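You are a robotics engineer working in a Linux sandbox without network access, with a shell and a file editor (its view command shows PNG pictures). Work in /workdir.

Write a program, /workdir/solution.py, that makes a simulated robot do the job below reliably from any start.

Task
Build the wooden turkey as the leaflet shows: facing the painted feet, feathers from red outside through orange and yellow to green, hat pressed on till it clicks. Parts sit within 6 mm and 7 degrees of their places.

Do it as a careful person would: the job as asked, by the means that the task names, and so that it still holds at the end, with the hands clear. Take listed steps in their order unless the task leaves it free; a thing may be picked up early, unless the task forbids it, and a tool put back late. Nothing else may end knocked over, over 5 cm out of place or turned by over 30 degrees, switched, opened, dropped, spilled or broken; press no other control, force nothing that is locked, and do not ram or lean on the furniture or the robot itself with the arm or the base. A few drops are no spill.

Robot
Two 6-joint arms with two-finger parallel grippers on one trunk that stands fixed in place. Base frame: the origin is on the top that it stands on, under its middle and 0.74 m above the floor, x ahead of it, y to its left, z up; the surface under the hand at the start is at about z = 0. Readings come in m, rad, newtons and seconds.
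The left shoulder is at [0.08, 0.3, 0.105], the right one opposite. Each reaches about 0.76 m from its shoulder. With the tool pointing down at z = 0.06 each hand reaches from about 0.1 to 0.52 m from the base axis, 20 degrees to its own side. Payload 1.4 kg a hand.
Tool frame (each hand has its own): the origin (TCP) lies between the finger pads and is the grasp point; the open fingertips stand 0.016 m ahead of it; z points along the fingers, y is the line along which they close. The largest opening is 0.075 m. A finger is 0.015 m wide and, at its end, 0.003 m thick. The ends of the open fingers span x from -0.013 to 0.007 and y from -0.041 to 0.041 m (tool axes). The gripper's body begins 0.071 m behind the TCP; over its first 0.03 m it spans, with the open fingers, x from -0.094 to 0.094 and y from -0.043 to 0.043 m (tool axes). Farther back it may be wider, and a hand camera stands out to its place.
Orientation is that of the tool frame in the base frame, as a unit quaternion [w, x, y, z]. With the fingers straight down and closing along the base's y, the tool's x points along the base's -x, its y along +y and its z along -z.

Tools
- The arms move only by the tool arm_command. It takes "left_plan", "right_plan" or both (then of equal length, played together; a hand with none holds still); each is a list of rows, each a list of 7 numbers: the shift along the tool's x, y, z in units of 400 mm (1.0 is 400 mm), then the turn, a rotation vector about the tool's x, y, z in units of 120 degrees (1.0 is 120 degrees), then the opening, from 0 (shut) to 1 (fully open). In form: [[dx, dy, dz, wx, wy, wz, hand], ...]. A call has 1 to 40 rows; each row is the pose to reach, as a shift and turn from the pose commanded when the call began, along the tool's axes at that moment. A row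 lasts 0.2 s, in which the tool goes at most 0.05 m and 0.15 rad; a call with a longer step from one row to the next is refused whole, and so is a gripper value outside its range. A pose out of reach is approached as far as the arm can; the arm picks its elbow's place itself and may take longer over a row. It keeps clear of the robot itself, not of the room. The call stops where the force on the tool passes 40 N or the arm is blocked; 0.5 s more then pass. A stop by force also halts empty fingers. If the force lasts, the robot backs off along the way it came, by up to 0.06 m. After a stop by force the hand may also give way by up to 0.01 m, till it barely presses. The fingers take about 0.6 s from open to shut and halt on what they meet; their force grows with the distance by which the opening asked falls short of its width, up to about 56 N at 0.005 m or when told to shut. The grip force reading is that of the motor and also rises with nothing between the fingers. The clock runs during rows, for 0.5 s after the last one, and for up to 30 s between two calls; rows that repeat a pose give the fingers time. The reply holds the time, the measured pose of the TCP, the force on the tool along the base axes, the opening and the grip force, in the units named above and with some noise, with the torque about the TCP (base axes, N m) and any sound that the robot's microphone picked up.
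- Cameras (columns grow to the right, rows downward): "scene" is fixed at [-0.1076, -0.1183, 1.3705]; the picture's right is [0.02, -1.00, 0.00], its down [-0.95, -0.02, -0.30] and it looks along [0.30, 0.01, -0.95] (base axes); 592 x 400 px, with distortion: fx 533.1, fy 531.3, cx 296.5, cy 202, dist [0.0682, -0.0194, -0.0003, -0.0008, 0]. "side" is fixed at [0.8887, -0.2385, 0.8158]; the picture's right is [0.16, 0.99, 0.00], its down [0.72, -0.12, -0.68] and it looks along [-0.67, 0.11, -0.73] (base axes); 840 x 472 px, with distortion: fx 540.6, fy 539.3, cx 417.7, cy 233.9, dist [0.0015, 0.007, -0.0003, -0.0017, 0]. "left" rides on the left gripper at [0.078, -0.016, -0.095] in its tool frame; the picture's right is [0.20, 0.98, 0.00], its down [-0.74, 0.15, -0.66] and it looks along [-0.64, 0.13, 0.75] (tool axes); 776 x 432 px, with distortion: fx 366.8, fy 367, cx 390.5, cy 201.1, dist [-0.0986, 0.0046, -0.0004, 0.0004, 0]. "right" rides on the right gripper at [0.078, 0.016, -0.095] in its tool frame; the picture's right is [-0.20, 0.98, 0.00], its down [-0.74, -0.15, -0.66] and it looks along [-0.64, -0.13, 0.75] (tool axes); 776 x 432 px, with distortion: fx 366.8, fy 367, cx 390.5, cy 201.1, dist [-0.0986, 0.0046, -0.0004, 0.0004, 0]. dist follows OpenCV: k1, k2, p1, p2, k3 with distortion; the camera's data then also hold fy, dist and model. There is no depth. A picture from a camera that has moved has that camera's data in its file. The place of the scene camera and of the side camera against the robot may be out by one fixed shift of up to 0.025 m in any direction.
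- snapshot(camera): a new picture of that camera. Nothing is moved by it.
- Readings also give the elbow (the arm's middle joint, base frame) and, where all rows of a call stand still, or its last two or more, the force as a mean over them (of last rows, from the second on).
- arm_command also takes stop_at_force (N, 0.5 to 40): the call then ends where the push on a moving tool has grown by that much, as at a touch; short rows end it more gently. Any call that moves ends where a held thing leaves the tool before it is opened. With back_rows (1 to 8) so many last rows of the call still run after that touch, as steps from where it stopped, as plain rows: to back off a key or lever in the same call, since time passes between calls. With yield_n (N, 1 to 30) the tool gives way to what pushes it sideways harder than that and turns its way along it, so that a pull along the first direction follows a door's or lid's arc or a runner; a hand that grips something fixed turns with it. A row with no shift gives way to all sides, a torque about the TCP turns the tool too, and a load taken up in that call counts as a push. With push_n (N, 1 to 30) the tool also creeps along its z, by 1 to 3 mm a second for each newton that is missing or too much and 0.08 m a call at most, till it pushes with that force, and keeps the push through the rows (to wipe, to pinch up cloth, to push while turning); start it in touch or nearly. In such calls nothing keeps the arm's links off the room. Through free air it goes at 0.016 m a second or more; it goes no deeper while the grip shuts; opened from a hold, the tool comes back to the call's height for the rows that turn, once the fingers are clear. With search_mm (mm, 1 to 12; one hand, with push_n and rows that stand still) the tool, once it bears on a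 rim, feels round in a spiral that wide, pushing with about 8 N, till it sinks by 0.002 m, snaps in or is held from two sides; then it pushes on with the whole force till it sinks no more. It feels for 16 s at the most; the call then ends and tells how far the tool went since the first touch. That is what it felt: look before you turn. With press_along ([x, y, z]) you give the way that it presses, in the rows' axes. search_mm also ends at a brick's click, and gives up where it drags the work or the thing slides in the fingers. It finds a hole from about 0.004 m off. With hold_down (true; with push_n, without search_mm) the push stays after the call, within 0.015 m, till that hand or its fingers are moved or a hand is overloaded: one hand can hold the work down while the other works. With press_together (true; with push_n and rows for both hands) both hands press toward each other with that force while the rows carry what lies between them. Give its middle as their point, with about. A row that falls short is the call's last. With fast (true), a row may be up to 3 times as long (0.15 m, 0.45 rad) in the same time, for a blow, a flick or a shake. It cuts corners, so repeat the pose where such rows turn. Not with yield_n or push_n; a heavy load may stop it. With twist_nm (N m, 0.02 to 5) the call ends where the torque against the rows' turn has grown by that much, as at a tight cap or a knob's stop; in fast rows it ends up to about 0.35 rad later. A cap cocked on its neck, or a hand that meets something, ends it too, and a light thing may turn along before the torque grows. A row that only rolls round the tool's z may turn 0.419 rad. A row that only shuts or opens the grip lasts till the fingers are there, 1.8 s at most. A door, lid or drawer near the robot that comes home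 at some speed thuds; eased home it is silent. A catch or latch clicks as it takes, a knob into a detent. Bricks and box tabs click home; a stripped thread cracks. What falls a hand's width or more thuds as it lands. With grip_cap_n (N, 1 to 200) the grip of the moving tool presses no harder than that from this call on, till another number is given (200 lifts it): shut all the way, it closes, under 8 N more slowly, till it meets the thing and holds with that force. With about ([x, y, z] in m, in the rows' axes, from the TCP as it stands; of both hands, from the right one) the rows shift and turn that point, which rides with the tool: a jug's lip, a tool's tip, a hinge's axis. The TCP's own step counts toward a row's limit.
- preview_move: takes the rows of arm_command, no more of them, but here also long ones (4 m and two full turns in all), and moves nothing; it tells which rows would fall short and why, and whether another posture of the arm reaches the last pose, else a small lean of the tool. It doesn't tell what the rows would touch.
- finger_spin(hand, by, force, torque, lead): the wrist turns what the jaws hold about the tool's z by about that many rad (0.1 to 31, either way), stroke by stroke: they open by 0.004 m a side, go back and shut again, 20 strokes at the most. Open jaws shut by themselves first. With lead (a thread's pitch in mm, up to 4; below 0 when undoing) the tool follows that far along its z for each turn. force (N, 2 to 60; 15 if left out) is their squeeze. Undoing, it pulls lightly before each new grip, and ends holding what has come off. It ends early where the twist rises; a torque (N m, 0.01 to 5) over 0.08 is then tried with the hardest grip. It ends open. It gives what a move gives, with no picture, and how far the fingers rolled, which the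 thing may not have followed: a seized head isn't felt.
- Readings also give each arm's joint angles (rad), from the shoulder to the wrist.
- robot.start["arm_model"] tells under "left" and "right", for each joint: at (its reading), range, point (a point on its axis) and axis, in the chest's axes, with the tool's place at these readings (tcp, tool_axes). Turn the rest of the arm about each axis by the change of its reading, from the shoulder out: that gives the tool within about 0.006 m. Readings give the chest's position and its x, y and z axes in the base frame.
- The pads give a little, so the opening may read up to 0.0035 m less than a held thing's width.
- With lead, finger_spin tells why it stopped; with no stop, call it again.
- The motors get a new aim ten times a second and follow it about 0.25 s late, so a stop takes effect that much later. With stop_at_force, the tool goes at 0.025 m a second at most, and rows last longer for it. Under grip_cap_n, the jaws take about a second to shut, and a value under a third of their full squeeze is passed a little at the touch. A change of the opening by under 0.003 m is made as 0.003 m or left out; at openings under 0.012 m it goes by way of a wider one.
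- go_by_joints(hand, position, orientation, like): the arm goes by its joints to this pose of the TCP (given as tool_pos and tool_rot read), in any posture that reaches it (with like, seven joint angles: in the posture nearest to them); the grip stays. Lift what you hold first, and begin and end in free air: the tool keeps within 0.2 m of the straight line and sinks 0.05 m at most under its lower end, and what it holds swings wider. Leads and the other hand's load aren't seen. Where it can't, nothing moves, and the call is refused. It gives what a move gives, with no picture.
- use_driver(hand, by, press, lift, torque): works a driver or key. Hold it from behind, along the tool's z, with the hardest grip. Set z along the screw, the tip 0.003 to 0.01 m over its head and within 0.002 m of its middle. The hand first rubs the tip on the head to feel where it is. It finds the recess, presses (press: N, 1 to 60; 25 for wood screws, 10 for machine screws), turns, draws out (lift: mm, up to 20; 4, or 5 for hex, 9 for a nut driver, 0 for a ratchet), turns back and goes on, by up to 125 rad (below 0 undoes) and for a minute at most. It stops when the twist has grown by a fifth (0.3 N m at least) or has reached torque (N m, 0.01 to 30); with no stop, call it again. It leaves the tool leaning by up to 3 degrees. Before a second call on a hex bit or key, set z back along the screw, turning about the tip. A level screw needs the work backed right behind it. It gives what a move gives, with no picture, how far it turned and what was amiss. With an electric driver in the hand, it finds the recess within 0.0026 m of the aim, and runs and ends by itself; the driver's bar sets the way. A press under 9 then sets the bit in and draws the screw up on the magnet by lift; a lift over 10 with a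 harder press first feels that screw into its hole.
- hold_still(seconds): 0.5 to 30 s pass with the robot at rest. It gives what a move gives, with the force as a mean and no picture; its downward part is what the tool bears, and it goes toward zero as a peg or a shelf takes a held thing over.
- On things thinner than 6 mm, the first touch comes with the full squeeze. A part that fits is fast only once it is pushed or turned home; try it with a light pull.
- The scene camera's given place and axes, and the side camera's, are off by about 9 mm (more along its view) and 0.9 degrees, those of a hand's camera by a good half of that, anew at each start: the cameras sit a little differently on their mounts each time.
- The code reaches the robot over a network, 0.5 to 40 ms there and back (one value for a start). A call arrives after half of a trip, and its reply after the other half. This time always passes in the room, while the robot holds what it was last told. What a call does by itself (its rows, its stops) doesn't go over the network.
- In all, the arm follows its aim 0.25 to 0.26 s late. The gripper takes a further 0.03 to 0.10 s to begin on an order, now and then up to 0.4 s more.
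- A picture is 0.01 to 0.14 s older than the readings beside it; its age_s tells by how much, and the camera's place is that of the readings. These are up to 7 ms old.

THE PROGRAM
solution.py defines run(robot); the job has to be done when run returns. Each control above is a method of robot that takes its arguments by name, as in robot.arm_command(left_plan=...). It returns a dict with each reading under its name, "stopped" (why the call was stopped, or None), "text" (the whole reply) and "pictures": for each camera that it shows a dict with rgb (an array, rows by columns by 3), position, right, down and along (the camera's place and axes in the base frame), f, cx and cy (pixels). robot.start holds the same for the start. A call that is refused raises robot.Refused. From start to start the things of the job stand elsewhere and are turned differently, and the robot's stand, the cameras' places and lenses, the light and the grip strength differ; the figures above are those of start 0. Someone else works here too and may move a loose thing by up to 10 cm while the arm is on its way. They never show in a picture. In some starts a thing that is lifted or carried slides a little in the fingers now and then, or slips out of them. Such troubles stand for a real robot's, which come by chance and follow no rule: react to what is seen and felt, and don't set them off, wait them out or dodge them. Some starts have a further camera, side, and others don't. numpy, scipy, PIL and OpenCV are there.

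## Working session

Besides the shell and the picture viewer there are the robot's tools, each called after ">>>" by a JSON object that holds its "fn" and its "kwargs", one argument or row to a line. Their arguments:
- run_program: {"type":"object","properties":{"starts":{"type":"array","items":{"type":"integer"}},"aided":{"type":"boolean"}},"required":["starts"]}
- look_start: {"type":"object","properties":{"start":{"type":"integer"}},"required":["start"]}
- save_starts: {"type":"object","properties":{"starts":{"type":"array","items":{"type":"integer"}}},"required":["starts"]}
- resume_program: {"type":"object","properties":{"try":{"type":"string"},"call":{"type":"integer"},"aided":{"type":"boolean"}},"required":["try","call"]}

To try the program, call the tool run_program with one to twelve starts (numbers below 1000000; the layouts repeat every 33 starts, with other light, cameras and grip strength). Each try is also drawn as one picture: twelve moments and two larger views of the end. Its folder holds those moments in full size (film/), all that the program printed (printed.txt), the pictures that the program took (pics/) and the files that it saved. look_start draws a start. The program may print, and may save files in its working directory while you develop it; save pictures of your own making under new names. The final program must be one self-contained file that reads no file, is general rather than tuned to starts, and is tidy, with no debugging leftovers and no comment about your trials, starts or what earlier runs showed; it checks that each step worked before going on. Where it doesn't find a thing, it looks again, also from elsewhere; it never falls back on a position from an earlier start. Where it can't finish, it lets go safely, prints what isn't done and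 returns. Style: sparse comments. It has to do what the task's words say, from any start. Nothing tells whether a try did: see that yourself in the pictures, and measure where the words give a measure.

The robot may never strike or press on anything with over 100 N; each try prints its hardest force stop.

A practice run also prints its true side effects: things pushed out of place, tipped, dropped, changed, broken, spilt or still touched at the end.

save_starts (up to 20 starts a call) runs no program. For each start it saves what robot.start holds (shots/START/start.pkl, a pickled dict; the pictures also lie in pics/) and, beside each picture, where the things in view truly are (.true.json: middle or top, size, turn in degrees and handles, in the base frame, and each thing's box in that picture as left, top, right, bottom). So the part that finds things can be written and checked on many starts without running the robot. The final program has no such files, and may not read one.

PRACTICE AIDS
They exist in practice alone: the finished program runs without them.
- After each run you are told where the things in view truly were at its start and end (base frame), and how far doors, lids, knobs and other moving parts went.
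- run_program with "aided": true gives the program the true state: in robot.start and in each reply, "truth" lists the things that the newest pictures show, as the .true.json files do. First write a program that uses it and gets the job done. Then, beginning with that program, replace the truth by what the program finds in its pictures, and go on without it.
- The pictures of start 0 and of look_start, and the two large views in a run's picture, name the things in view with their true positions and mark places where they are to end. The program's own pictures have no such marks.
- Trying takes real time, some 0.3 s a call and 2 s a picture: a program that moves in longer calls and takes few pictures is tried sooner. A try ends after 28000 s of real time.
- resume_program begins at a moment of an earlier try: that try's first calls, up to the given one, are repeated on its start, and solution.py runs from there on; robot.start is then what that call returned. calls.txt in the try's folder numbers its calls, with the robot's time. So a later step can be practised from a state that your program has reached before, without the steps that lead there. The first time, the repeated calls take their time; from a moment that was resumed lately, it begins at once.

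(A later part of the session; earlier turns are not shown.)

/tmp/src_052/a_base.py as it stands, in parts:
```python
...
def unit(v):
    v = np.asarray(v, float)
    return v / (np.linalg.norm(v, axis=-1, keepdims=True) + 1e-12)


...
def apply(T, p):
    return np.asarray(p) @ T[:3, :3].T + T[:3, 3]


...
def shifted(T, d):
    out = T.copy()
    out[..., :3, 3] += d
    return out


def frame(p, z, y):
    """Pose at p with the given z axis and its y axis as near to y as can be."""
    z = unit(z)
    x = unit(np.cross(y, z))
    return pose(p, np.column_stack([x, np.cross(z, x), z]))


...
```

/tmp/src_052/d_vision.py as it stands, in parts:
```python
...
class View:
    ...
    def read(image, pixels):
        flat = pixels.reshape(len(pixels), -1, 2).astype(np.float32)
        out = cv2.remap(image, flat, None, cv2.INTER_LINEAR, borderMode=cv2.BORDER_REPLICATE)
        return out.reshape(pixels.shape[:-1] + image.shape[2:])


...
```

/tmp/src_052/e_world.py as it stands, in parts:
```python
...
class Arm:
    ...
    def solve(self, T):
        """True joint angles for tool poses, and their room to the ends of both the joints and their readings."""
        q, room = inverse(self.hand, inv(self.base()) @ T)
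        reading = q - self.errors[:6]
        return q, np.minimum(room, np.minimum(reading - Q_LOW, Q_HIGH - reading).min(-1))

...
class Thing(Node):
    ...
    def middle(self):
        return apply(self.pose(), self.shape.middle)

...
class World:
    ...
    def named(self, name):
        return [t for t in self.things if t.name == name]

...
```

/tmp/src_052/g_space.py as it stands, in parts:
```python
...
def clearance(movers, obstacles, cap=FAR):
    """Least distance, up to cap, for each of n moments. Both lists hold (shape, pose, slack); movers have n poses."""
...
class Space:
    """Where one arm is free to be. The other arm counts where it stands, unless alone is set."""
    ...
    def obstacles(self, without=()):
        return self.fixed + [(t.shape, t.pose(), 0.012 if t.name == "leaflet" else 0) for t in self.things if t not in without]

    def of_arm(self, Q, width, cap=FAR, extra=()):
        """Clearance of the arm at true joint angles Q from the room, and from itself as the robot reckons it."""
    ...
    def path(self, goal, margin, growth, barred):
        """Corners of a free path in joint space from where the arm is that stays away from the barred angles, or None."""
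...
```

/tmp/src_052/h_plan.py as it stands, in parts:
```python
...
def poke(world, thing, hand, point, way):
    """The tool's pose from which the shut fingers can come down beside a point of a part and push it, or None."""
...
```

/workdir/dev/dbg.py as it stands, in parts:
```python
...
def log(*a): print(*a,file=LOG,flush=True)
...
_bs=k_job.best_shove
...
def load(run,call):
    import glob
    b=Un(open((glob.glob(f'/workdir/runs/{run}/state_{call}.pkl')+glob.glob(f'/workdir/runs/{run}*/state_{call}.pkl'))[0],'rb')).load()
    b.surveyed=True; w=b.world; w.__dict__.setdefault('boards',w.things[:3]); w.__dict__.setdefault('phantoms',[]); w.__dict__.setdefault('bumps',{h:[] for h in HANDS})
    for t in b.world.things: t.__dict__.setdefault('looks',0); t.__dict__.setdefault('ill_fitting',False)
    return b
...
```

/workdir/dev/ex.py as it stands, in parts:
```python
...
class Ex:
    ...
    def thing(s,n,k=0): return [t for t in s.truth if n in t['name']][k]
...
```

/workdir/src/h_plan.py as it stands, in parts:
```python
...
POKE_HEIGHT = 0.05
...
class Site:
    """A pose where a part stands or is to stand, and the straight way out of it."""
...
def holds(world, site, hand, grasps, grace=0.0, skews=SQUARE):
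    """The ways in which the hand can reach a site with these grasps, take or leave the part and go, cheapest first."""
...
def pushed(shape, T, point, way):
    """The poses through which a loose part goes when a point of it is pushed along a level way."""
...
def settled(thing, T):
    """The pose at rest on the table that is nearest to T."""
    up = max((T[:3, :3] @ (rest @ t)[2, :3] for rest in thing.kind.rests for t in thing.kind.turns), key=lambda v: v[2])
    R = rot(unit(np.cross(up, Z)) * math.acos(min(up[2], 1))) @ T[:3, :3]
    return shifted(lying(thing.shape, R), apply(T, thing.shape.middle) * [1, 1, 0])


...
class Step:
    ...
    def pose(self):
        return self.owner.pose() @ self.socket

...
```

```bash
cd /workdir; grep -E "SHOVE|dragged|FOUND|MISHAP" runs/055_start27/log.txt | head -80; wc -l src/*.py; diff -r /tmp/src_052 src | grep -v "^Only" | head -300
```

```text
!!! MISHAP in survey the left arm cannot follow the way planned
  FOUND stand in scene at [ 348.6 -245.8   13. ] z [-0.  0.  1.] in None was None
  FOUND quiver in scene at [303.1  64.9  11. ] z [-0. -0.  1.] in None was None
  FOUND leaflet in scene at [ 624.1 -321.6  132.5] z [-0.  0.  1.] in None was None
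  FOUND tail in scene at [ 333.  -278.6   68.9] z [-0. -0.  1.] in stand was None
  FOUND body in scene at [ 497.9 -684.5   52.9] z [ 0. -0.  1.] in None was None
  FOUND hat in scene at [ 175.9 -299.5   14.8] z [ 0. -0.  1.] in None was None
  FOUND green in scene at [229.6  93.3  76. ] z [-0.  0.  1.] in quiver was None
  FOUND red in scene at [260.1  48.9  76. ] z [-0.  0.  1.] in quiver was None
  FOUND orange in scene at [287.8 167.9  76. ] z [-0.  0.  1.] in quiver was None
  FOUND yellow in scene at [381.2  35.1  76. ] z [0. 0. 1.] in quiver was None
  FOUND red in scene at [350.4  80.1  76. ] z [-0.  0.  1.] in quiver was None
  FOUND orange in scene at [292.1   6.6  76. ] z [0. 0. 1.] in quiver was None
  FOUND yellow in scene at [319.9 125.2  76. ] z [-0.  0.  1.] in quiver was None
  FOUND rack in side at [ 358.2 -490.2   13. ] z [0. 0. 1.] in None was None
  FOUND wing in side at [ 275.7 -447.5   32.1] z [-0. -0.  1.] in rack was None
  FOUND wing in side at [ 291.5 -554.9   31.8] z [-0. -0.  1.] in rack was None
  FOUND head in side at [  68.9 -634.7    9.5] z [-0.4  0.9  0.2] in None was None
  FOUND body in side at [ 513.6 -711.8   17.9] z [-0.1 -1.  -0. ] in None was [ 495.8 -685.    53. ]
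!!! MISHAP call 111 no way is found to set in the body
    SHOVE right top False from [ 512.9 -707.3   18.1] way [39.9 37.1  0. ] z [ 7.2 -4.1 -5.6]
  FOUND body in right at [ 556.  -659.2   18. ] z [-0. -1.  0.] in None was None
!!! MISHAP call 133 no way is found to set in the body
    SHOVE right top True from [ 553.7 -658.    18.1] way [-34.2  23.8   0. ] z [ 5.8 -2.6 -7.7]
    dragged F [3.5, -1.5, 4.5] [ 2.8 -2.  -3.4]
  FOUND body in right at [ 542.8 -652.9   17.9] z [-0. -1. -0.] in None was None
!!! MISHAP call 157 no way is found to set in the body
    SHOVE right top True from [ 543.3 -651.8   17.8] way [-142.7  -33.1    0. ] z [ 4.2 -3.7 -8.3]
    dragged F [1.8, -2.4, -1.0] [-12.8  12.2 -33.6]
!!! MISHAP call 178 no way is found to set in the body
  FOUND body in scene at [ 475.4 -633.7   52.9] z [ 0. -0.  1.] in None was None
  FOUND body in side at [ 494.5 -659.8   17.9] z [ 0.1 -1.  -0. ] in None was [ 475.6 -633.7   52.9]
    SHOVE right top True from [ 495.  -659.5   17.9] way [-77.7 -13.2   0. ] z [ 5.1 -0.4 -8.6]
    dragged F [1.7, -2.0, 1.4] [ -8.9   4.  -19.2]
!!! MISHAP call 205 no way is found to set in the body
  FOUND body in scene at [ 478.1 -667.4   17.9] z [-0.6  0.8 -0. ] in None was None
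    SHOVE right top True from [ 477.6 -666.6   17.8] way [91.6 45.3  0. ] z [ 5.9 -1.7 -7.9]
    dragged F [-4.8, 1.2, 6.0] [-10.5  -9.3  -2.4]
!!! MISHAP call 232 no way is found to set in the body
  FOUND body in scene at [ 504.8 -616.1   52.9] z [ 0. -0.  1.] in None was None
  FOUND body in side at [ 525.5 -640.7   17.9] z [ 0.1 -1.  -0. ] in None was [ 504.7 -616.    52.9]
    SHOVE right top False from [ 527.  -640.4   17.8] way [35.6 11.1  0. ] z [ 5.9 -2.8 -7.6]
  FOUND body in right at [ 547.1 -617.7   17.9] z [ 0.3 -1.   0. ] in None was None
!!! MISHAP call 257 no way is found to set in the body
    SHOVE right top True from [ 547.3 -617.6   17.9] way [-162.1  -75.9    0. ] z [ 4.2 -3.6 -8.3]
    dragged F [1.8, -2.7, -0.3] [-11.4   8.7 -30.7]
!!! MISHAP call 283 no way is found to set in the body
  FOUND body in scene at [ 485.5 -612.3   52.9] z [ 0. -0.  1.] in None was None
  FOUND body in side at [ 503.1 -636.7   17.9] z [ 0.4 -0.9 -0. ] in None was [ 485.5 -612.2   52.9]
    SHOVE right top True from [ 503.4 -637.    18. ] way [-37.3 -30.    0. ] z [ 4.4 -1.9 -8.8]
    dragged F [3.6, -0.2, 5.9] [12.8  9.6 -0.9]
  FOUND body in right at [ 495.  -645.    17.9] z [ 0.4 -0.9  0. ] in None was None
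!!! MISHAP call 313 no way is found to set in the body
    SHOVE right top False from [ 495.1 -644.6   17.9] way [-47.4 -35.6   0. ] z [ 1.8 -5.  -8.4]
  FOUND body in right at [ 477.1 -675.3   17.9] z [ 0.8 -0.6 -0. ] in None was None
!!! MISHAP call 336 no way is found to set in the body
    SHOVE right top False from [ 477.1 -675.3   18.1] way [18.6 26.5  0. ] z [ 2.2 -4.4 -8.7]
  FOUND body in right at [ 495.2 -669.3   17.9] z [ 0.7 -0.7  0. ] in None was None
!!! MISHAP call 357 no way is found to set in the body
   206 src/a_base.py
   167 src/b_shapes.py
   230 src/c_kit.py
   294 src/d_vision.py
   375 src/e_world.py
   204 src/f_find.py
   161 src/g_space.py
   347 src/h_plan.py
   258 src/i_pilot.py
    88 src/j_seek.py
   498 src/k_job.py
  2828 total
Binary files /tmp/src_052/__pycache__/b_shapes.cpython-313.pyc and src/__pycache__/b_shapes.cpython-313.pyc differ
Binary files /tmp/src_052/__pycache__/e_world.cpython-313.pyc and src/__pycache__/e_world.cpython-313.pyc differ
Binary files /tmp/src_052/__pycache__/f_find.cpython-313.pyc and src/__pycache__/f_find.cpython-313.pyc differ
Binary files /tmp/src_052/__pycache__/g_space.cpython-313.pyc and src/__pycache__/g_space.cpython-313.pyc differ
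Binary files /tmp/src_052/__pycache__/h_plan.cpython-313.pyc and src/__pycache__/h_plan.cpython-313.pyc differ
Binary files /tmp/src_052/__pycache__/i_pilot.cpython-313.pyc and src/__pycache__/i_pilot.cpython-313.pyc differ
Binary files /tmp/src_052/__pycache__/k_job.cpython-313.pyc and src/__pycache__/k_job.cpython-313.pyc differ
diff -r /tmp/src_052/h_plan.py src/h_plan.py
7a8
> DRAG_FORCE = 5
234,256c235,270
< def poke(world, thing, hand, point, way):
<     """The tool's pose from which the shut fingers can come down beside a point of a part and push it, or None."""
<     arm, rng, tools = world.arms[hand], world.rng, []
<     for depth in np.repeat([0.008, 0.003, -0.002], 25):
<         down = unit(rng.normal(size=3) * [0.25, 0.25, 0] - Z)
<         tip = np.append((point - 0.018 * unit(way))[:2], max(point[2] - depth, 0.002) + 0.007 * math.hypot(*down[:2]))
<         tools.append(frame(tip - 0.0154 * down, down, rng.normal(size=3)))
<     tools, space = np.array(tools), Space(world, hand, alone=True, ignore=[thing])
<     for offset in (0 * Z, 0.02 * Z, POKE_HEIGHT * Z, 0.4 * way, 0.7 * way, way + 0.018 * unit(way), way + POKE_HEIGHT * Z):
<         Q, room = arm.solve(shifted(tools, offset))
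<         tools, Q = tools[room > 0.15], Q[room > 0.15]
<         if len(tools):
<             tools = tools[space.of_arm(Q, 0, 0.01, [] if offset[:2].any() else [(thing.shape, thing.pose(), 0.004)]) > 0.0012]
<         if not len(tools):
<             return None
<     return tools[np.argmin(tools[:, 2, 3] + 0.1 * tools[:, 2, 2])]
< 
< 
< def shove(world, thing):
<     """A push that leaves a loose part freer, best where it can be gripped: hand, tool pose, way and the part's pose after it."""
<     T, rng, options, pushes = thing.pose(), world.rng, [], []
<     points, others = apply(T, thing.shape.probes), Space(world, "left", alone=True, ignore=[thing]).obstacles()[1:]
<     for _ in range(300):
---
> class Shove:
>     """The shut fingers move a point of a loose part along a level way: from beside it, or dragging it by its top."""
> 
>     def __init__(self, thing, point, way, on_top):
>         self.thing, self.point, self.way, self.on_top = thing, point, way, on_top
>         self.poses = pushed(thing.shape, thing.pose(), point, way)
>         self.run_up = 0 * Z if on_top else 0.018 * unit(way)
>         self.hand = self.tool = self.end = None
> 
>     def reached_by(self, world, hand):
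>         """Find the tool's pose at the beginning, as low and upright as can be."""
>         arm, rng, tools = world.arms[hand], world.rng, []
>         outward, stroke = unit((self.point - FOOT[hand]) * [1, 1, 0]), self.way + self.run_up
>         for depth, slant in itertools.product([0] * 3 if self.on_top else [0.008, 0.003, -0.002], [0] * 25 + [0.6, 1.2] * 15):
>             down = unit(rng.normal(size=3) * [0.25, 0.25, 0] - Z + slant * outward)
>             height = max(self.point[2] - depth, 0.002) + 0.007 * math.hypot(*down[:2])
>             tools.append(frame(np.append((self.point - self.run_up)[:2], height) - 0.0154 * down, down, rng.normal(size=3)))
>         tools, space = np.array(tools), Space(world, hand, alone=True, ignore=[self.thing])
>         part = [(self.thing.shape, self.thing.pose(), -0.006 if self.on_top else 0.004)]
>         for offset in (0 * Z, 0.02 * Z, POKE_HEIGHT * Z, *np.outer([0.25, 0.5, 0.75, 1], stroke), self.way + POKE_HEIGHT * Z):
>             Q, room = arm.solve(shifted(tools, offset))
>             tools, Q = tools[room > 0.15], Q[room > 0.15]
>             if len(tools):
>                 tools = tools[space.of_arm(Q, 0, 0.01, [] if offset[:2].any() else part) > 0.0012]
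>             if not len(tools):
>                 return False
>         self.hand, self.tool = hand, tools[np.argmin(tools[:, 2, 3] + 0.1 * tools[:, 2, 2])]
>         return True
> 
> 
> def best_shove(world, thing):
>     """A shove that leaves a loose part freer and nearer, best where it can be gripped, or None."""
>     rng, options, rated = world.rng, [], []
>     points, others = apply(thing.pose(), thing.shape.probes), Space(world, "left", alone=True, ignore=[thing]).obstacles()[1:]
>     top = np.append(thing.middle()[:2], points[:, 2].max())
>     for k in range(400):
258,262c272,278
<         lane = points[np.abs((points - rng.choice(points)) @ np.cross(Z, way)) < 0.005]
<         front = lane[lane @ way < (lane @ way).min() + 0.004]
<         point, way = front[front[:, 2].argmin()], way * rng.uniform(0.025, 0.07)
<         poses = pushed(thing.shape, T, point, way)
<         poses = np.concatenate([poses, [settled(thing, poses[-1])]])
---
>         if k < 100 and top[2] < 0.04 and remoteness(top) > 0.15:
>             shove = Shove(thing, top, way * rng.uniform(0.04, 0.2), True)
>         else:
>             lane = points[np.abs((points - rng.choice(points)) @ np.cross(Z, way)) < 0.005]
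>             front = lane[lane @ way < (lane @ way).min() + 0.004]
>             shove = Shove(thing, front[front[:, 2].argmin()], way * rng.uniform(0.025, 0.07), False)
>         poses = np.concatenate([shove.poses, [settled(thing, shove.poses[-1])]])
265,275c281,287
<             end = poses[-1 if clear[-1] > 0 else -2]
<             reach = min(np.linalg.norm((apply(end, thing.shape.middle) - foot - 0.27 * X)[:2]) for foot in FOOT.values())
<             options.append((0.3 * reach - max(clear[-1], 0) + 0.03 * rng.random(), point, way, end))
<     for _, point, way, end in sorted(options, key=lambda o: o[0]):
<         for hand in sorted(HANDS, key=lambda h: np.linalg.norm(point - FOOT[h])):
<             tool = poke(world, thing, hand, point, way)
<             if tool is not None:
<                 grips = [h for taker in HANDS for h in holds(world, Site(thing, end), taker, thing.kind.grasps)]
<                 pushes.append((sum(math.exp(-h.cost / 2) for h in grips), hand, tool, way, end))
<                 break
<         if len(pushes) == 25:
---
>             shove.end = poses[-1 if clear[-1] > 0 else -2]
>             options.append((0.3 * remoteness(apply(shove.end, thing.shape.middle)) - max(clear[-1], 0) + 0.03 * rng.random(), shove))
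>     for _, shove in sorted(options, key=lambda o: o[0]):
>         if any(shove.reached_by(world, hand) for hand in sorted(HANDS, key=lambda h: np.linalg.norm(shove.point - FOOT[h]))):
>             grips = [h for taker in HANDS for h in holds(world, Site(thing, shove.end), taker, thing.kind.grasps)]
>             rated.append((sum(math.exp(-h.cost / 2) for h in grips), shove))
>         if len(rated) == 25:
277c289,294
<     return max(pushes, key=lambda p: p[0])[1:] if pushes else None
---
>     return max(rated, key=lambda r: r[0])[1] if rated else None
> 
> 
> def remoteness(point):
>     """How far a point of the table lies from where either hand works best."""
>     return min(np.linalg.norm((point - foot - 0.27 * X)[:2]) for foot in FOOT.values())
diff -r /tmp/src_052/i_pilot.py src/i_pilot.py
91c91
<     def commands(self, hand, Q):
---
>     def commands(self, hand, Q, bearing):
94c94
<         load = arm.held.kind.mass if arm.held else 0
---
>         load = (arm.held.kind.mass if arm.held else 0) - bearing / 9.81
118c118
<     def follow(self, hand, legs, pace, touching=False):
---
>     def follow(self, hand, legs, pace, touching=False, bearing=0):
122c122
<         commands, expected, run = self.commands(hand, np.concatenate(legs))
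---
>         commands, expected, run = self.commands(hand, np.concatenate(legs), bearing)
184,185c184,185
<     def slide(self, hand, *goals, pace=0.01, touching=False, roughly=False):
<         """Go through true poses in straight lines; roughly: as nearly as the joints allow."""
---
>     def slide(self, hand, *goals, pace=0.01, touching=False, roughly=False, bearing=0):
>         """Go through true poses in straight lines; roughly: as nearly as the joints allow; bearing: pressing down so hard."""
191c191
<         self.follow(hand, [self.angles_for(hand, np.array(poses), 0.12 if roughly else 0.04)], pace, touching)
---
>         self.follow(hand, [self.angles_for(hand, np.array(poses), 0.12 if roughly else 0.04)], pace, touching, bearing)
diff -r /tmp/src_052/k_job.py src/k_job.py
248,250c248,250
<         """Push a loose part that cannot be gripped as it lies."""
<         push, planned = shove(self.world, thing), thing.pose()
<         if push is None:
---
>         """Push or drag a loose part that cannot be gripped as it lies."""
>         shove, planned = best_shove(self.world, thing), thing.pose()
>         if shove is None:
252c252
<         hand, start, way, end = push
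---
>         hand, start, way = shove.hand, shove.tool, shove.way
260c260
<         thing.mislay(end)
---
>         thing.mislay(shove.end)
262c262
<         self.slide(hand, shifted(start, way + 0.016 * unit(way)), pace=0.005, touching=True)
---
>         self.slide(hand, shifted(start, way + 0.9 * shove.run_up), pace=0.005, touching=True, bearing=DRAG_FORCE * shove.on_top)
```

```bash
cd /workdir; sed -n 205,300p src/h_plan.py; sed -n 205,290p src/k_job.py; cat /tmp/f.py; grep -n -E "shove|bearing|dragged" dev/dbg.py
```

```text
            taker = Hold(taker.hand, taker.grasp, inv(hold.turn), 0, min(taker.grasp.width + HANDOVER_GAPE, OPENING))
            meetings = [meeting(world, sample, Hold(hold.hand, hold.grasp, np.eye(4), 0), taker)] + meetings
        if None in meetings:
            continue
        if first:
            return Route(total, *first, meetings, last)
        settled.add(hold.key())
        for giver in partners(sample, hold, grasps[other_hand(hold.hand)]):
            push(cost + giver.cost, giver, hold, meetings, last)
    return None


def pushed(shape, T, point, way):
    """The poses through which a loose part goes when a point of it is pushed along a level way."""
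    gyration, poses = 0.75 * shape.radius, [T]
    for share in np.arange(8) / 8:
        middle = apply(poses[-1], shape.middle)
        lever = np.cross(Z, point + share * way - middle) / gyration
        slip = (way - lever * (lever @ way) / (1 + lever @ lever)) / 8
        poses.append(pose(middle + slip, rot(Z * (lever @ slip) / gyration)) @ pose(-middle) @ poses[-1])
    return np.array(poses)


def settled(thing, T):
    """The pose at rest on the table that is nearest to T."""
    up = max((T[:3, :3] @ (rest @ t)[2, :3] for rest in thing.kind.rests for t in thing.kind.turns), key=lambda v: v[2])
    R = rot(unit(np.cross(up, Z)) * math.acos(min(up[2], 1))) @ T[:3, :3]
    return shifted(lying(thing.shape, R), apply(T, thing.shape.middle) * [1, 1, 0])


class Shove:
    """The shut fingers move a point of a loose part along a level way: from beside it, or dragging it by its top."""

    def __init__(self, thing, point, way, on_top):
        self.thing, self.point, self.way, self.on_top = thing, point, way, on_top
        self.poses = pushed(thing.shape, thing.pose(), point, way)
        self.run_up = 0 * Z if on_top else 0.018 * unit(way)
        self.hand = self.tool = self.end = None

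    def reached_by(self, world, hand):
        """Find the tool's pose at the beginning, as low and upright as can be."""
        arm, rng, tools = world.arms[hand], world.rng, []
        outward, stroke = unit((self.point - FOOT[hand]) * [1, 1, 0]), self.way + self.run_up
        for depth, slant in itertools.product([0] * 3 if self.on_top else [0.008, 0.003, -0.002], [0] * 25 + [0.6, 1.2] * 15):
            down = unit(rng.normal(size=3) * [0.25, 0.25, 0] - Z + slant * outward)
            height = max(self.point[2] - depth, 0.002) + 0.007 * math.hypot(*down[:2])
            tools.append(frame(np.append((self.point - self.run_up)[:2], height) - 0.0154 * down, down, rng.normal(size=3)))
        tools, space = np.array(tools), Space(world, hand, alone=True, ignore=[self.thing])
        part = [(self.thing.shape, self.thing.pose(), -0.006 if self.on_top else 0.004)]
        for offset in (0 * Z, 0.02 * Z, POKE_HEIGHT * Z, *np.outer([0.25, 0.5, 0.75, 1], stroke), self.way + POKE_HEIGHT * Z):
            Q, room = arm.solve(shifted(tools, offset))
            tools, Q = tools[room > 0.15], Q[room > 0.15]
            if len(tools):
                tools = tools[space.of_arm(Q, 0, 0.01, [] if offset[:2].any() else part) > 0.0012]
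            if not len(tools):
                return False
        self.hand, self.tool = hand, tools[np.argmin(tools[:, 2, 3] + 0.1 * tools[:, 2, 2])]
        return True


def best_shove(world, thing):
    """A shove that leaves a loose part freer and nearer, best where it can be gripped, or None."""
    rng, options, rated = world.rng, [], []
    points, others = apply(thing.pose(), thing.shape.probes), Space(world, "left", alone=True, ignore=[thing]).obstacles()[1:]
    top = np.append(thing.middle()[:2], points[:, 2].max())
    for k in range(400):
        way = rot(Z * rng.uniform(0, 2 * math.pi)) @ X
        if k < 100 and top[2] < 0.04 and remoteness(top) > 0.15:
            shove = Shove(thing, top, way * rng.uniform(0.04, 0.2), True)
        else:
            lane = points[np.abs((points - rng.choice(points)) @ np.cross(Z, way)) < 0.005]
            front = lane[lane @ way < (lane @ way).min() + 0.004]
            shove = Shove(thing, front[front[:, 2].argmin()], way * rng.uniform(0.025, 0.07), False)
        poses = np.concatenate([shove.poses, [settled(thing, shove.poses[-1])]])
        clear = clearance([(thing.shape, poses, 0)], others)
        if clear[:-1].min() > min(clear[0], 0.003) - 0.001:
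            shove.end = poses[-1 if clear[-1] > 0 else -2]
            options.append((0.3 * remoteness(apply(shove.end, thing.shape.middle)) - max(clear[-1], 0) + 0.03 * rng.random(), shove))
    for _, shove in sorted(options, key=lambda o: o[0]):
        if any(shove.reached_by(world, hand) for hand in sorted(HANDS, key=lambda h: np.linalg.norm(shove.point - FOOT[h]))):
            grips = [h for taker in HANDS for h in holds(world, Site(thing, shove.end), taker, thing.kind.grasps)]
            rated.append((sum(math.exp(-h.cost / 2) for h in grips), shove))
        if len(rated) == 25:
            break
    return max(rated, key=lambda r: r[0])[1] if rated else None


def remoteness(point):
    """How far a point of the table lies from where either hand works best."""
    return min(np.linalg.norm((point - foot - 0.27 * X)[:2]) for foot in FOOT.values())


class Step:
    """One step of the leaflet: a kind of part goes into a socket of another."""

    def __init__(self, world, name, owner, mouth):
        if hold.grasp.shallow and not holder:
            self.slide(hand, shifted(hold.tool(site.pose), -GROUNDING * Z), pace=0.003, touching=True)
        self.close_on(thing, hold)
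        self.way_out[hand] = None, shifted(self.arms[hand].pose(), site.axis * site.rise)
        if holder:
            self.draw_out(hand, site, holder)
        else:
            self.back_out(hand, 0.007)
        self.check_held(hand)

    def draw_out(self, hand, site, holder):
        """Pull a part from its socket. A part that leans binds there and lifts the holder, which weighs the hand down."""
        arm = self.arms[hand]
        thing, pivot = arm.held, pose(-Z * arm.held.kind.tenon / 2)
        seat = (thing.pose() @ pivot)[:3, 3]
        for lean in LEANS:
            now = thing.pose() @ pivot
            upright = frame(now[:3, 3] + site.axis * (site.axis @ (seat - now[:3, 3])), site.axis, now[:3, 1])
            start = upright @ pose(R=rot(np.radians([*lean, 0]))) @ inv(pivot) @ inv(thing.local)
            out = shifted(start, site.axis * site.rise)
            self.slide(hand, start, out, pace=0.006, touching=True)
            if self.shortfall(hand, out, site.axis) > 0.005:
                self.slide(hand, shifted(out, site.axis * 0.008), pace=0.006, touching=True)
            if self.shortfall(hand, out, site.axis) < 0.005 and self.reply[hand + "_wrist_force"] @ site.axis > -4.5 - 10 * thing.kind.mass:
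                self.way_out[hand] = None
                return
            for shaken in holder.chain():
                shaken.loosen(shaken.leeway())
        self.slide(hand, start, pace=0.006, touching=True)
        arm.held = None
        thing.rebase(holder)
        self.way_out[hand] = arm.grasp.width + 0.01, arm.pose() @ pose(-STANDOFF * Z)
        raise Mishap(f"the {thing.name} sticks in the {holder.name}")

    def shortfall(self, hand, goal, axis):
        return (goal[:3, 3] - self.arms[hand].pose()[:3, 3]) @ axis

    def check_held(self, hand):
        thing = self.arms[hand].held
        if self.sees(thing, [hand]) is False:
            raise Mishap(f"the {thing.name} does not sit in the fingers as it should")

    def nudge(self, thing):
        """Push or drag a loose part that cannot be gripped as it lies."""
        shove, planned = best_shove(self.world, thing), thing.pose()
        if shove is None:
            return
        hand, start, way = shove.hand, shove.tool, shove.way
        self.ready_fingers(hand, 0)
        self.make_way(hand, start, shifted(start, way))
        self.travel(hand, self.angles_for(hand, shifted(start, POKE_HEIGHT * Z)))
        if self.sees(thing, [hand]) is False or strayed(planned, thing.pose(), thing, 10, 10):
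            return
        start = shifted(start, thing.middle() - apply(planned, thing.shape.middle) - 0.002 * Z)
        self.way_out[hand] = None, shifted(start, way + POKE_HEIGHT * Z)
        thing.mislay(shove.end)
        self.slide(hand, shifted(start, 0.02 * Z), start, pace=0.005, touching=True)
        self.slide(hand, shifted(start, way + 0.9 * shove.run_up), pace=0.005, touching=True, bearing=DRAG_FORCE * shove.on_top)
        self.back_out(hand)
        self.look_at(thing.middle(), near=0.22)

    def hand_over(self, thing, meeting):
        giver, taker = self.arms[meeting.giver.hand], meeting.taker
        self.make_way(giver.hand, meeting.site @ inv(thing.local))
        self.travel(giver.hand, self.angles_for(giver.hand, meeting.site @ inv(thing.local)))
        taker.back = -STANDOFF * taker.tool(thing.pose())[:3, 2]
        self.reach_for(thing, taker)
        self.close_on(thing, taker)
        giver.held, self.way_out[taker.hand] = None, None
        self.way_out[giver.hand] = giver.grasp.width + HANDOVER_GAPE, giver.pose() @ pose(-STANDOFF * Z)
        self.back_out(giver.hand)
        self.check_held(taker.hand)

    # ---- setting in

    def seat(self, step, hold):
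        seating = Seating(self, step, hold)
        self.trying = [(hold.hand, seating.tool(-step.kind.depth))]
        seating.enter()
        seating.push_home()
        self.let_go(step, seating.thing, hold)

    def set_right(self, step):
        """Look afresh at a part that seems not to be home; if it is not, grip it again and push it in."""
        thing = step.part()
        for _ in range(2):
import os,sys; os.chdir('/tmp'); sys.path.insert(0,'/workdir/dev')
from dbg import *
b=load('054_start27',110); w=b.world; t=w.named('body')[0]
for i in range(4):
    t0=time.time(); p=best_shove(w,t); print(p.hand,p.on_top,p.tool[:3,3]*1000,p.tool[:3,2],p.way*1000,apply(p.end,t.shape.middle)*1000,len(holds(w,Site(t,p.end),'right',t.kind.grasps)),time.time()-t0)
118:_bs=k_job.best_shove
119:def _best_shove(w,t):
122:k_job.best_shove=_best_shove
142:def follow(s,hand,legs,pace,touching=False,bearing=0):
148:    Builder.follow(s,hand,legs,pace,touching,bearing)
149:    if bearing: log('    dragged F',s.reply[hand+'_wrist_force'],(arm.pose()-arm.frames(legs[-1][-1])[6])[:3,3]*1000)
```

```bash
cd /workdir; mkdir -p /tmp/src_drag; cp src/*.py /tmp/src_drag/; cp /tmp/src_052/*.py src/; sed -n 112,152p dev/dbg.py; sed -n 1,14p src/h_plan.py; sed -n 232,280p src/h_plan.py; grep -n "^import\|^from" src/a_base.py
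```

```text
World.check_face=check_face
_so=World.sort_feathers
def sort_feathers(s):
    n=[t.name for t in s.things]; _so(s)
    if n!=[t.name for t in s.things]: log('  RENAMED',[(a,t.name,t.found,t.tints) for a,t in zip(n,s.things) if a!=t.name])
World.sort_feathers=sort_feathers
_bs=k_job.best_shove
def _best_shove(w,t):
    p=_bs(w,t)
    log('    SHOVE',p and f'{p.hand} top {p.on_top} from {t.middle()*1000} way {p.way*1000} z {p.tool[:3,2]*10}'); return p
k_job.best_shove=_best_shove
def report(b,truth):
    out,W=compare(b.world,truth)
    log('missing',[t.name for t in b.world.things if not t.found],' '.join(f'{t.name}{e[0]}{e[1]:.1f},{e[2]:.1f}' for t,e in out.items() if np.abs(e[0]).max()>2.5 or abs(e[1])>3 or abs(e[2])>3))
def dump(b): pickle.dump(dict(start=b.robot.start,rec=b.robot.rec),open('rec.pkl','wb'))
def load(run,call):
    import glob
    b=Un(open((glob.glob(f'/workdir/runs/{run}/state_{call}.pkl')+glob.glob(f'/workdir/runs/{run}*/state_{call}.pkl'))[0],'rb')).load()
    b.surveyed=True; w=b.world; w.__dict__.setdefault('boards',w.things[:3]); w.__dict__.setdefault('phantoms',[]); w.__dict__.setdefault('bumps',{h:[] for h in HANDS})
    for t in b.world.things: t.__dict__.setdefault('looks',0); t.__dict__.setdefault('ill_fitting',False)
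    return b
def resume(robot,run,call):
    b=load(run,call); b.robot=Rob(robot,int(str(call).rstrip('r')))
    return b
_sf=World.see_fingers
def see_fingers(s,view,arm):
    before=inv(s.cameras[view.name].pose())@arm.pose(); f=_sf(s,view,arm)
    if f.size: log(f'    fingers {arm.hand} in {view.name} ({f.support*100:.0f}/{f.painted*100:.0f},{f.size:.0f},s{f.stray:.0f},x{f.surprise:.0f}) moved',unstep(inv(before)@inv(s.cameras[view.name].pose())@arm.pose())*1000)
    return f
World.see_fingers=see_fingers
def follow(s,hand,legs,pace,touching=False,bearing=0):
    arm=s.arms[hand]; todo=getattr(s,'drops',None)
    if todo and arm.held and pace>0.012 and s.steps.index(s.open_steps()[0]) in todo:
        todo.remove(s.steps.index(s.open_steps()[0])); Q=np.concatenate(legs); k=max(2,int(len(Q)*np.random.uniform(0,0.9)))
        Builder.follow(s,hand,[Q[:k]],pace); log(f'  DROPPING {arm.held.name} call {s.robot.n} at',arm.held.middle()*1000)
        s.set_fingers(hand,arm.width+0.03); s.send(hand,[s.aim[hand]]*2); s.set_fingers(hand,0)
    Builder.follow(s,hand,legs,pace,touching,bearing)
    if bearing: log('    dragged F',s.reply[hand+'_wrist_force'],(arm.pose()-arm.frames(legs[-1][-1])[6])[:3,3]*1000)
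    if s.aim[hand] is None: log(f'  RESYNC {hand} call {s.robot.n}',(arm.angles()-legs[-1][-1])*1000)
Dbg.follow=follow
def whole(robot,state=None,limit=None,drop=0,fresh=0):
from g_space import *

# ---------------------------------------------------------------- choosing grasps

STANDOFF = 0.055
HOVER = 0.014
POKE_HEIGHT = 0.05
HANDOVER_COST = 1.6
HANDOVER_GAPE = 0.02
HAT_FORCES = range(6, 37, 3)
SQUARE = [(np.eye(4), 0)]
ASKEW = SQUARE + [(pose(-0.003 * Z, rot(axis * rad(a * way))), a / 10) for axis, a in ((X, 7), (X, 14), (Z, 18)) for way in (1, -1)]




def poke(world, thing, hand, point, way):
    """The tool's pose from which the shut fingers can come down beside a point of a part and push it, or None."""
    arm, rng, tools = world.arms[hand], world.rng, []
    for depth in np.repeat([0.008, 0.003, -0.002], 25):
        down = unit(rng.normal(size=3) * [0.25, 0.25, 0] - Z)
        tip = np.append((point - 0.018 * unit(way))[:2], max(point[2] - depth, 0.002) + 0.007 * math.hypot(*down[:2]))
        tools.append(frame(tip - 0.0154 * down, down, rng.normal(size=3)))
    tools, space = np.array(tools), Space(world, hand, alone=True, ignore=[thing])
    for offset in (0 * Z, 0.02 * Z, POKE_HEIGHT * Z, 0.4 * way, 0.7 * way, way + 0.018 * unit(way), way + POKE_HEIGHT * Z):
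        Q, room = arm.solve(shifted(tools, offset))
        tools, Q = tools[room > 0.15], Q[room > 0.15]
        if len(tools):
            tools = tools[space.of_arm(Q, 0, 0.01, [] if offset[:2].any() else [(thing.shape, thing.pose(), 0.004)]) > 0.0012]
        if not len(tools):
            return None
    return tools[np.argmin(tools[:, 2, 3] + 0.1 * tools[:, 2, 2])]


def shove(world, thing):
    """A push that leaves a loose part freer, best where it can be gripped: hand, tool pose, way and the part's pose after it."""
    T, rng, options, pushes = thing.pose(), world.rng, [], []
    points, others = apply(T, thing.shape.probes), Space(world, "left", alone=True, ignore=[thing]).obstacles()[1:]
    for _ in range(300):
        way = rot(Z * rng.uniform(0, 2 * math.pi)) @ X
        lane = points[np.abs((points - rng.choice(points)) @ np.cross(Z, way)) < 0.005]
        front = lane[lane @ way < (lane @ way).min() + 0.004]
        point, way = front[front[:, 2].argmin()], way * rng.uniform(0.025, 0.07)
        poses = pushed(thing.shape, T, point, way)
        poses = np.concatenate([poses, [settled(thing, poses[-1])]])
        clear = clearance([(thing.shape, poses, 0)], others)
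        if clear[:-1].min() > min(clear[0], 0.003) - 0.001:
            end = poses[-1 if clear[-1] > 0 else -2]
            reach = min(np.linalg.norm((apply(end, thing.shape.middle) - foot - 0.27 * X)[:2]) for foot in FOOT.values())
            options.append((0.3 * reach - max(clear[-1], 0) + 0.03 * rng.random(), point, way, end))
    for _, point, way, end in sorted(options, key=lambda o: o[0]):
        for hand in sorted(HANDS, key=lambda h: np.linalg.norm(point - FOOT[h])):
            tool = poke(world, thing, hand, point, way)
            if tool is not None:
                grips = [h for taker in HANDS for h in holds(world, Site(thing, end), taker, thing.kind.grasps)]
                pushes.append((sum(math.exp(-h.cost / 2) for h in grips), hand, tool, way, end))
                break
        if len(pushes) == 25:
            break
    return max(pushes, key=lambda p: p[0])[1:] if pushes else None


class Step:
1:import functools
2:import heapq
3:import itertools
4:import math
5:import re
7:import cv2
8:import numpy as np
9:from scipy.optimize import linear_sum_assignment
10:from scipy.spatial import ConvexHull
11:from scipy.spatial.transform import Rotation
```

```bash
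cd /workdir; python - <<'E'
import re
p='src/h_plan.py'; s=open(p).read()
a=s.index('def poke(world'); b=s.index('class Step:')
new='''def poke(world, thing, hand, front, way):
    """The tool's pose from which the shut fingers can come down before the front of a part and push it, or None.

    Far out the fingers slant, and can still hook a low part by its rim."""
    arm, rng, tools = world.arms[hand], world.rng, []
    point, rim = front[front[:, 2].argmin()], front[:, 2].max()
    heights = [point[2] - 0.008, point[2] - 0.003, point[2] + 0.002] + [rim - 0.012] * bool(rim < 0.04)
    for height, slant in itertools.product(heights, [0] * 25 + [0.6, 1.2] * 20):
        down = unit(rng.normal(size=3) * [0.25, 0.25, 0] - Z + slant * unit((point - FOOT[hand]) * [1, 1, 0]))
        gap = 0.018 + 0.012 * max(down @ unit(way) / down[2], 0)
        tip = np.append((point - gap * unit(way))[:2], max(height, 0.002) + 0.007 * math.hypot(*down[:2]))
        tools.append(frame(tip - 0.0154 * down, down, rng.normal(size=3)))
    tools, space = np.array(tools), Space(world, hand, alone=True, ignore=[thing])
    for offset in (0 * Z, 0.02 * Z, POKE_HEIGHT * Z, 0.4 * way, 0.7 * way, way + 0.018 * unit(way), way + POKE_HEIGHT * Z):
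        Q, room = arm.solve(shifted(tools, offset))
        tools, Q = tools[room > 0.15], Q[room > 0.15]
        if len(tools):
            tools = tools[space.of_arm(Q, 0, 0.01, [] if offset[:2].any() else [(thing.shape, thing.pose(), 0.004)]) > 0.0012]
        if not len(tools):
            return None
    return tools[np.argmin(tools[:, 2, 3] + 0.1 * tools[:, 2, 2])]


def shove(world, thing):
    """A push that leaves a loose part freer and nearer, best where it can be gripped: hand, tool pose, way and the part's pose after it."""
    T, rng, options, pushes = thing.pose(), world.rng, [], []
    points, others = apply(T, thing.shape.probes), Space(world, "left", alone=True, ignore=[thing]).obstacles()[1:]
    for _ in range(400):
        way = rot(Z * rng.uniform(0, 2 * math.pi)) @ X
        lane = points[np.abs((points - rng.choice(points)) @ np.cross(Z, way)) < 0.005]
        front, way = lane[lane @ way < (lane @ way).min() + 0.004], way * rng.uniform(0.025, 0.07 + beyond_reach(thing, T))
        poses = pushed(thing.shape, T, front[front[:, 2].argmin()], way)
        poses = np.concatenate([poses, [settled(thing, poses[-1])]])
        clear = clearance([(thing.shape, poses, 0)], others)
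        if clear[:-1].min() > min(clear[0], 0.003) - 0.001:
            end = poses[-1 if clear[-1] > 0 else -2]
            off = min(np.linalg.norm((apply(end, thing.shape.middle) - foot - 0.27 * X)[:2]) for foot in FOOT.values())
            options.append((0.3 * off + 2 * beyond_reach(thing, end) - max(clear[-1], 0) + 0.03 * rng.random(), front, way, end))
    for _, front, way, end in sorted(options, key=lambda o: o[0]):
        for hand in sorted(HANDS, key=lambda h: np.linalg.norm(front[0] - FOOT[h])):
            tool = poke(world, thing, hand, front, way)
            if tool is not None:
                grips = [h for taker in HANDS for h in holds(world, Site(thing, end), taker, thing.kind.grasps)]
                promise = (0.01 + sum(math.exp(-h.cost / 2) for h in grips)) * math.exp(-beyond_reach(thing, end) / 0.01)
                pushes.append((promise, hand, tool, way, end))
                break
        if len(pushes) == 25:
            break
    return max(pushes, key=lambda p: p[0])[1:] if pushes else None


def beyond_reach(thing, T):
    """How far a part lies outside the range in which a hand can come straight down on it."""
    return max(min(np.linalg.norm((apply(T, thing.shape.middle) - foot)[:2]) for foot in FOOT.values()) - 0.45, 0)


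'''
open(p,'w').write(s[:a]+new+s[b:])
p='dev/dbg.py'; s=open(p).read()
s=s.replace('''_bs=k_job.best_shove
def _best_shove(w,t):
    p=_bs(w,t)
    log('    SHOVE',p and f'{p.hand} top {p.on_top} from {t.middle()*1000} way {p.way*1000} z {p.tool[:3,2]*10}'); return p
k_job.best_shove=_best_shove''','''_bs=k_job.shove
def _shove(w,t):
    p=_bs(w,t)
    log('    SHOVE',p and f'{p[0]} from {t.middle()*1000} way {p[2]*1000} tool {p[1][:3,3]*1000} z {p[1][:3,2]*10} to {apply(p[3],t.shape.middle)*1000}'); return p
k_job.shove=_shove''')
s=s.replace("touching=False,bearing=0):\n    arm=s.arms[hand]; todo","touching=False):\n    arm=s.arms[hand]; todo").replace("touching,bearing)","touching)")
s=re.sub(r"    if bearing: log.*\n","",s)
open(p,'w').write(s)
E
cat > /tmp/f.py <<'E'
import os,sys; os.chdir('/tmp'); sys.path.insert(0,'/workdir/dev')
from dbg import *
b=load('054_start27',110); w=b.world; t=w.named('body')[0]
print(t.middle())
for i in range(4):
    t0=time.time(); p=shove(w,t); print(p[0],p[1][:3,3]*1000,p[1][:3,2],p[2]*1000,apply(p[3],t.shape.middle)*1000,beyond_reach(t,p[3]),len(holds(w,Site(t,p[3]),'right',t.kind.grasps)),time.time()-t0)
E
python /tmp/f.py
```

```text
[ 0.5 -0.7  0. ]
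right [ 587.8 -689.3   38.9] [ 0.6 -0.5 -0.6] [-204.2  -34.4    0. ] [ 330.5 -697.8   17.9] 0.031044681026252186 2 3.8265466690063477
right [ 590.1 -712.    38.6] [ 0.5 -0.7 -0.6] [-155.2   17.5    0. ] [ 387.2 -656.2   17.9] 0.03368683816614998 0 3.797793388366699
right [ 566.1 -648.1   33.5] [ 0.6 -0.4 -0.7] [-227.2  -12.     0. ] [ 388.3 -682.6   17.9] 0.054153014584460146 2 4.5055413246154785
right [ 589.5 -692.4   39. ] [ 0.5 -0.6 -0.6] [-183.4   -3.2    0. ] [ 337.6 -711.8   17.9] 0.04657735389293721 0 4.758683204650879
```

```bash
cd /workdir; sed -i 's/rng.uniform(0.025, 0.07 + beyond_reach(thing, T))/rng.uniform(0.025, 0.07 + beyond_reach(thing, T) \/ 3)/' src/h_plan.py; python /tmp/f.py; dev/stub "fresh=82,limit=2"; cat solution.py
```

```text
[ 0.5 -0.7  0. ]
right [ 588.5 -709.5   39. ] [ 0.4 -0.7 -0.6] [-122.5    3.1    0. ] [ 418.  -672.3   17.9] 0.0664682314867277 0 4.6191933155059814
right [ 592.4 -695.9   38.2] [ 0.5 -0.6 -0.6] [-122.2   14.5    0. ] [ 402.5 -708.7   17.9] 0.083262215342845 0 4.543560028076172
right [ 587.  -692.1   39.8] [ 0.6 -0.4 -0.7] [-119.4  -20.1    0. ] [ 403.1 -707.3   17.9] 0.08251182118222206 0 4.686656475067139
right [ 590.3 -704.5   39.1] [ 0.6 -0.5 -0.6] [-102.4    5.     0. ] [ 420.1 -690.2   17.9] 0.08098617090231658 2 4.471831798553467
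import os,sys; os.environ['OMP_NUM_THREADS']=os.environ['OPENBLAS_NUM_THREADS']='1'; sys.path.insert(0,'/workdir/dev')
from dbg import *
cv2.setNumThreads(1)
def run(robot): whole(robot,fresh=82,limit=2)
```

>>> {"fn": "resume_program", "kwargs": {
  "try": "052_start27",
  "call": 82
}}

```text
start 27: the program ran to its end; ended at 307 s after 162 calls; force stops 0; side effects: none; picture: runs/056_start27/film.png
truly, at the start (base frame, m): turkey stand middle [0.33, -0.217, 0.013], turned 170.0 degrees; tail block middle [0.419, -0.42, 0.069], turned -82.0 degrees; turkey body middle [0.507, -0.587, 0.053], turned 6.0 degrees; turkey wing middle [0.269, -0.427, 0.032], turned 98.0 degrees; turkey wing middle [0.284, -0.535, 0.032], turned -82.0 degrees; turkey head middle [0.059, -0.613, 0.009], turned -159.0 degrees; red feather middle [0.25, 0.066, 0.076], turned -55.0 degrees; orange feather middle [0.278, 0.184, 0.076], turned -55.0 degrees; yellow feather middle [0.37, 0.051, 0.076], turned -55.0 degrees; green feather middle [0.219, 0.111, 0.076], turned -55.0 degrees; yellow feather middle [0.308, 0.14, 0.076], turned -55.0 degrees; orange feather middle [0.281, 0.022, 0.076], turned -55.0 degrees; red feather middle [0.339, 0.096, 0.076], turned -55.0 degrees; turkey hat middle [0.165, -0.281, 0.015], turned -51.0 degrees; parts holder middle [0.351, -0.47, 0.013], turned -82.0 degrees; feather holder middle [0.285, 0.09, 0.011], turned -55.0 degrees
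truly, at the end (base frame, m): turkey stand middle [0.33, -0.217, 0.013], turned 170.0 degrees; tail block middle [0.323, -0.261, 0.069], turned -10.0 degrees; turkey body middle [0.333, -0.202, 0.065], turned -10.0 degrees; turkey wing middle [0.269, -0.427, 0.032], turned 98.0 degrees; turkey wing middle [0.284, -0.535, 0.032], turned -82.0 degrees; turkey head middle [0.059, -0.613, 0.009], turned -159.0 degrees; red feather middle [0.25, 0.066, 0.076], turned -55.0 degrees; orange feather middle [0.278, 0.184, 0.076], turned -55.0 degrees; yellow feather middle [0.37, 0.051, 0.076], turned -55.0 degrees; green feather middle [0.219, 0.111, 0.076], turned -55.0 degrees; yellow feather middle [0.308, 0.14, 0.076], turned -55.0 degrees; orange feather middle [0.281, 0.022, 0.076], turned -55.0 degrees; red feather middle [0.339, 0.096, 0.076], turned -55.0 degrees; turkey hat middle [0.165, -0.281, 0.015], turned -51.0 degrees; parts holder middle [0.351, -0.47, 0.013], turned -82.0 degrees; feather holder middle [0.285, 0.09, 0.011], turned -55.0 degrees
body: no way is found to set in the body
body: no way is found to set in the body
The turkey is built.
```

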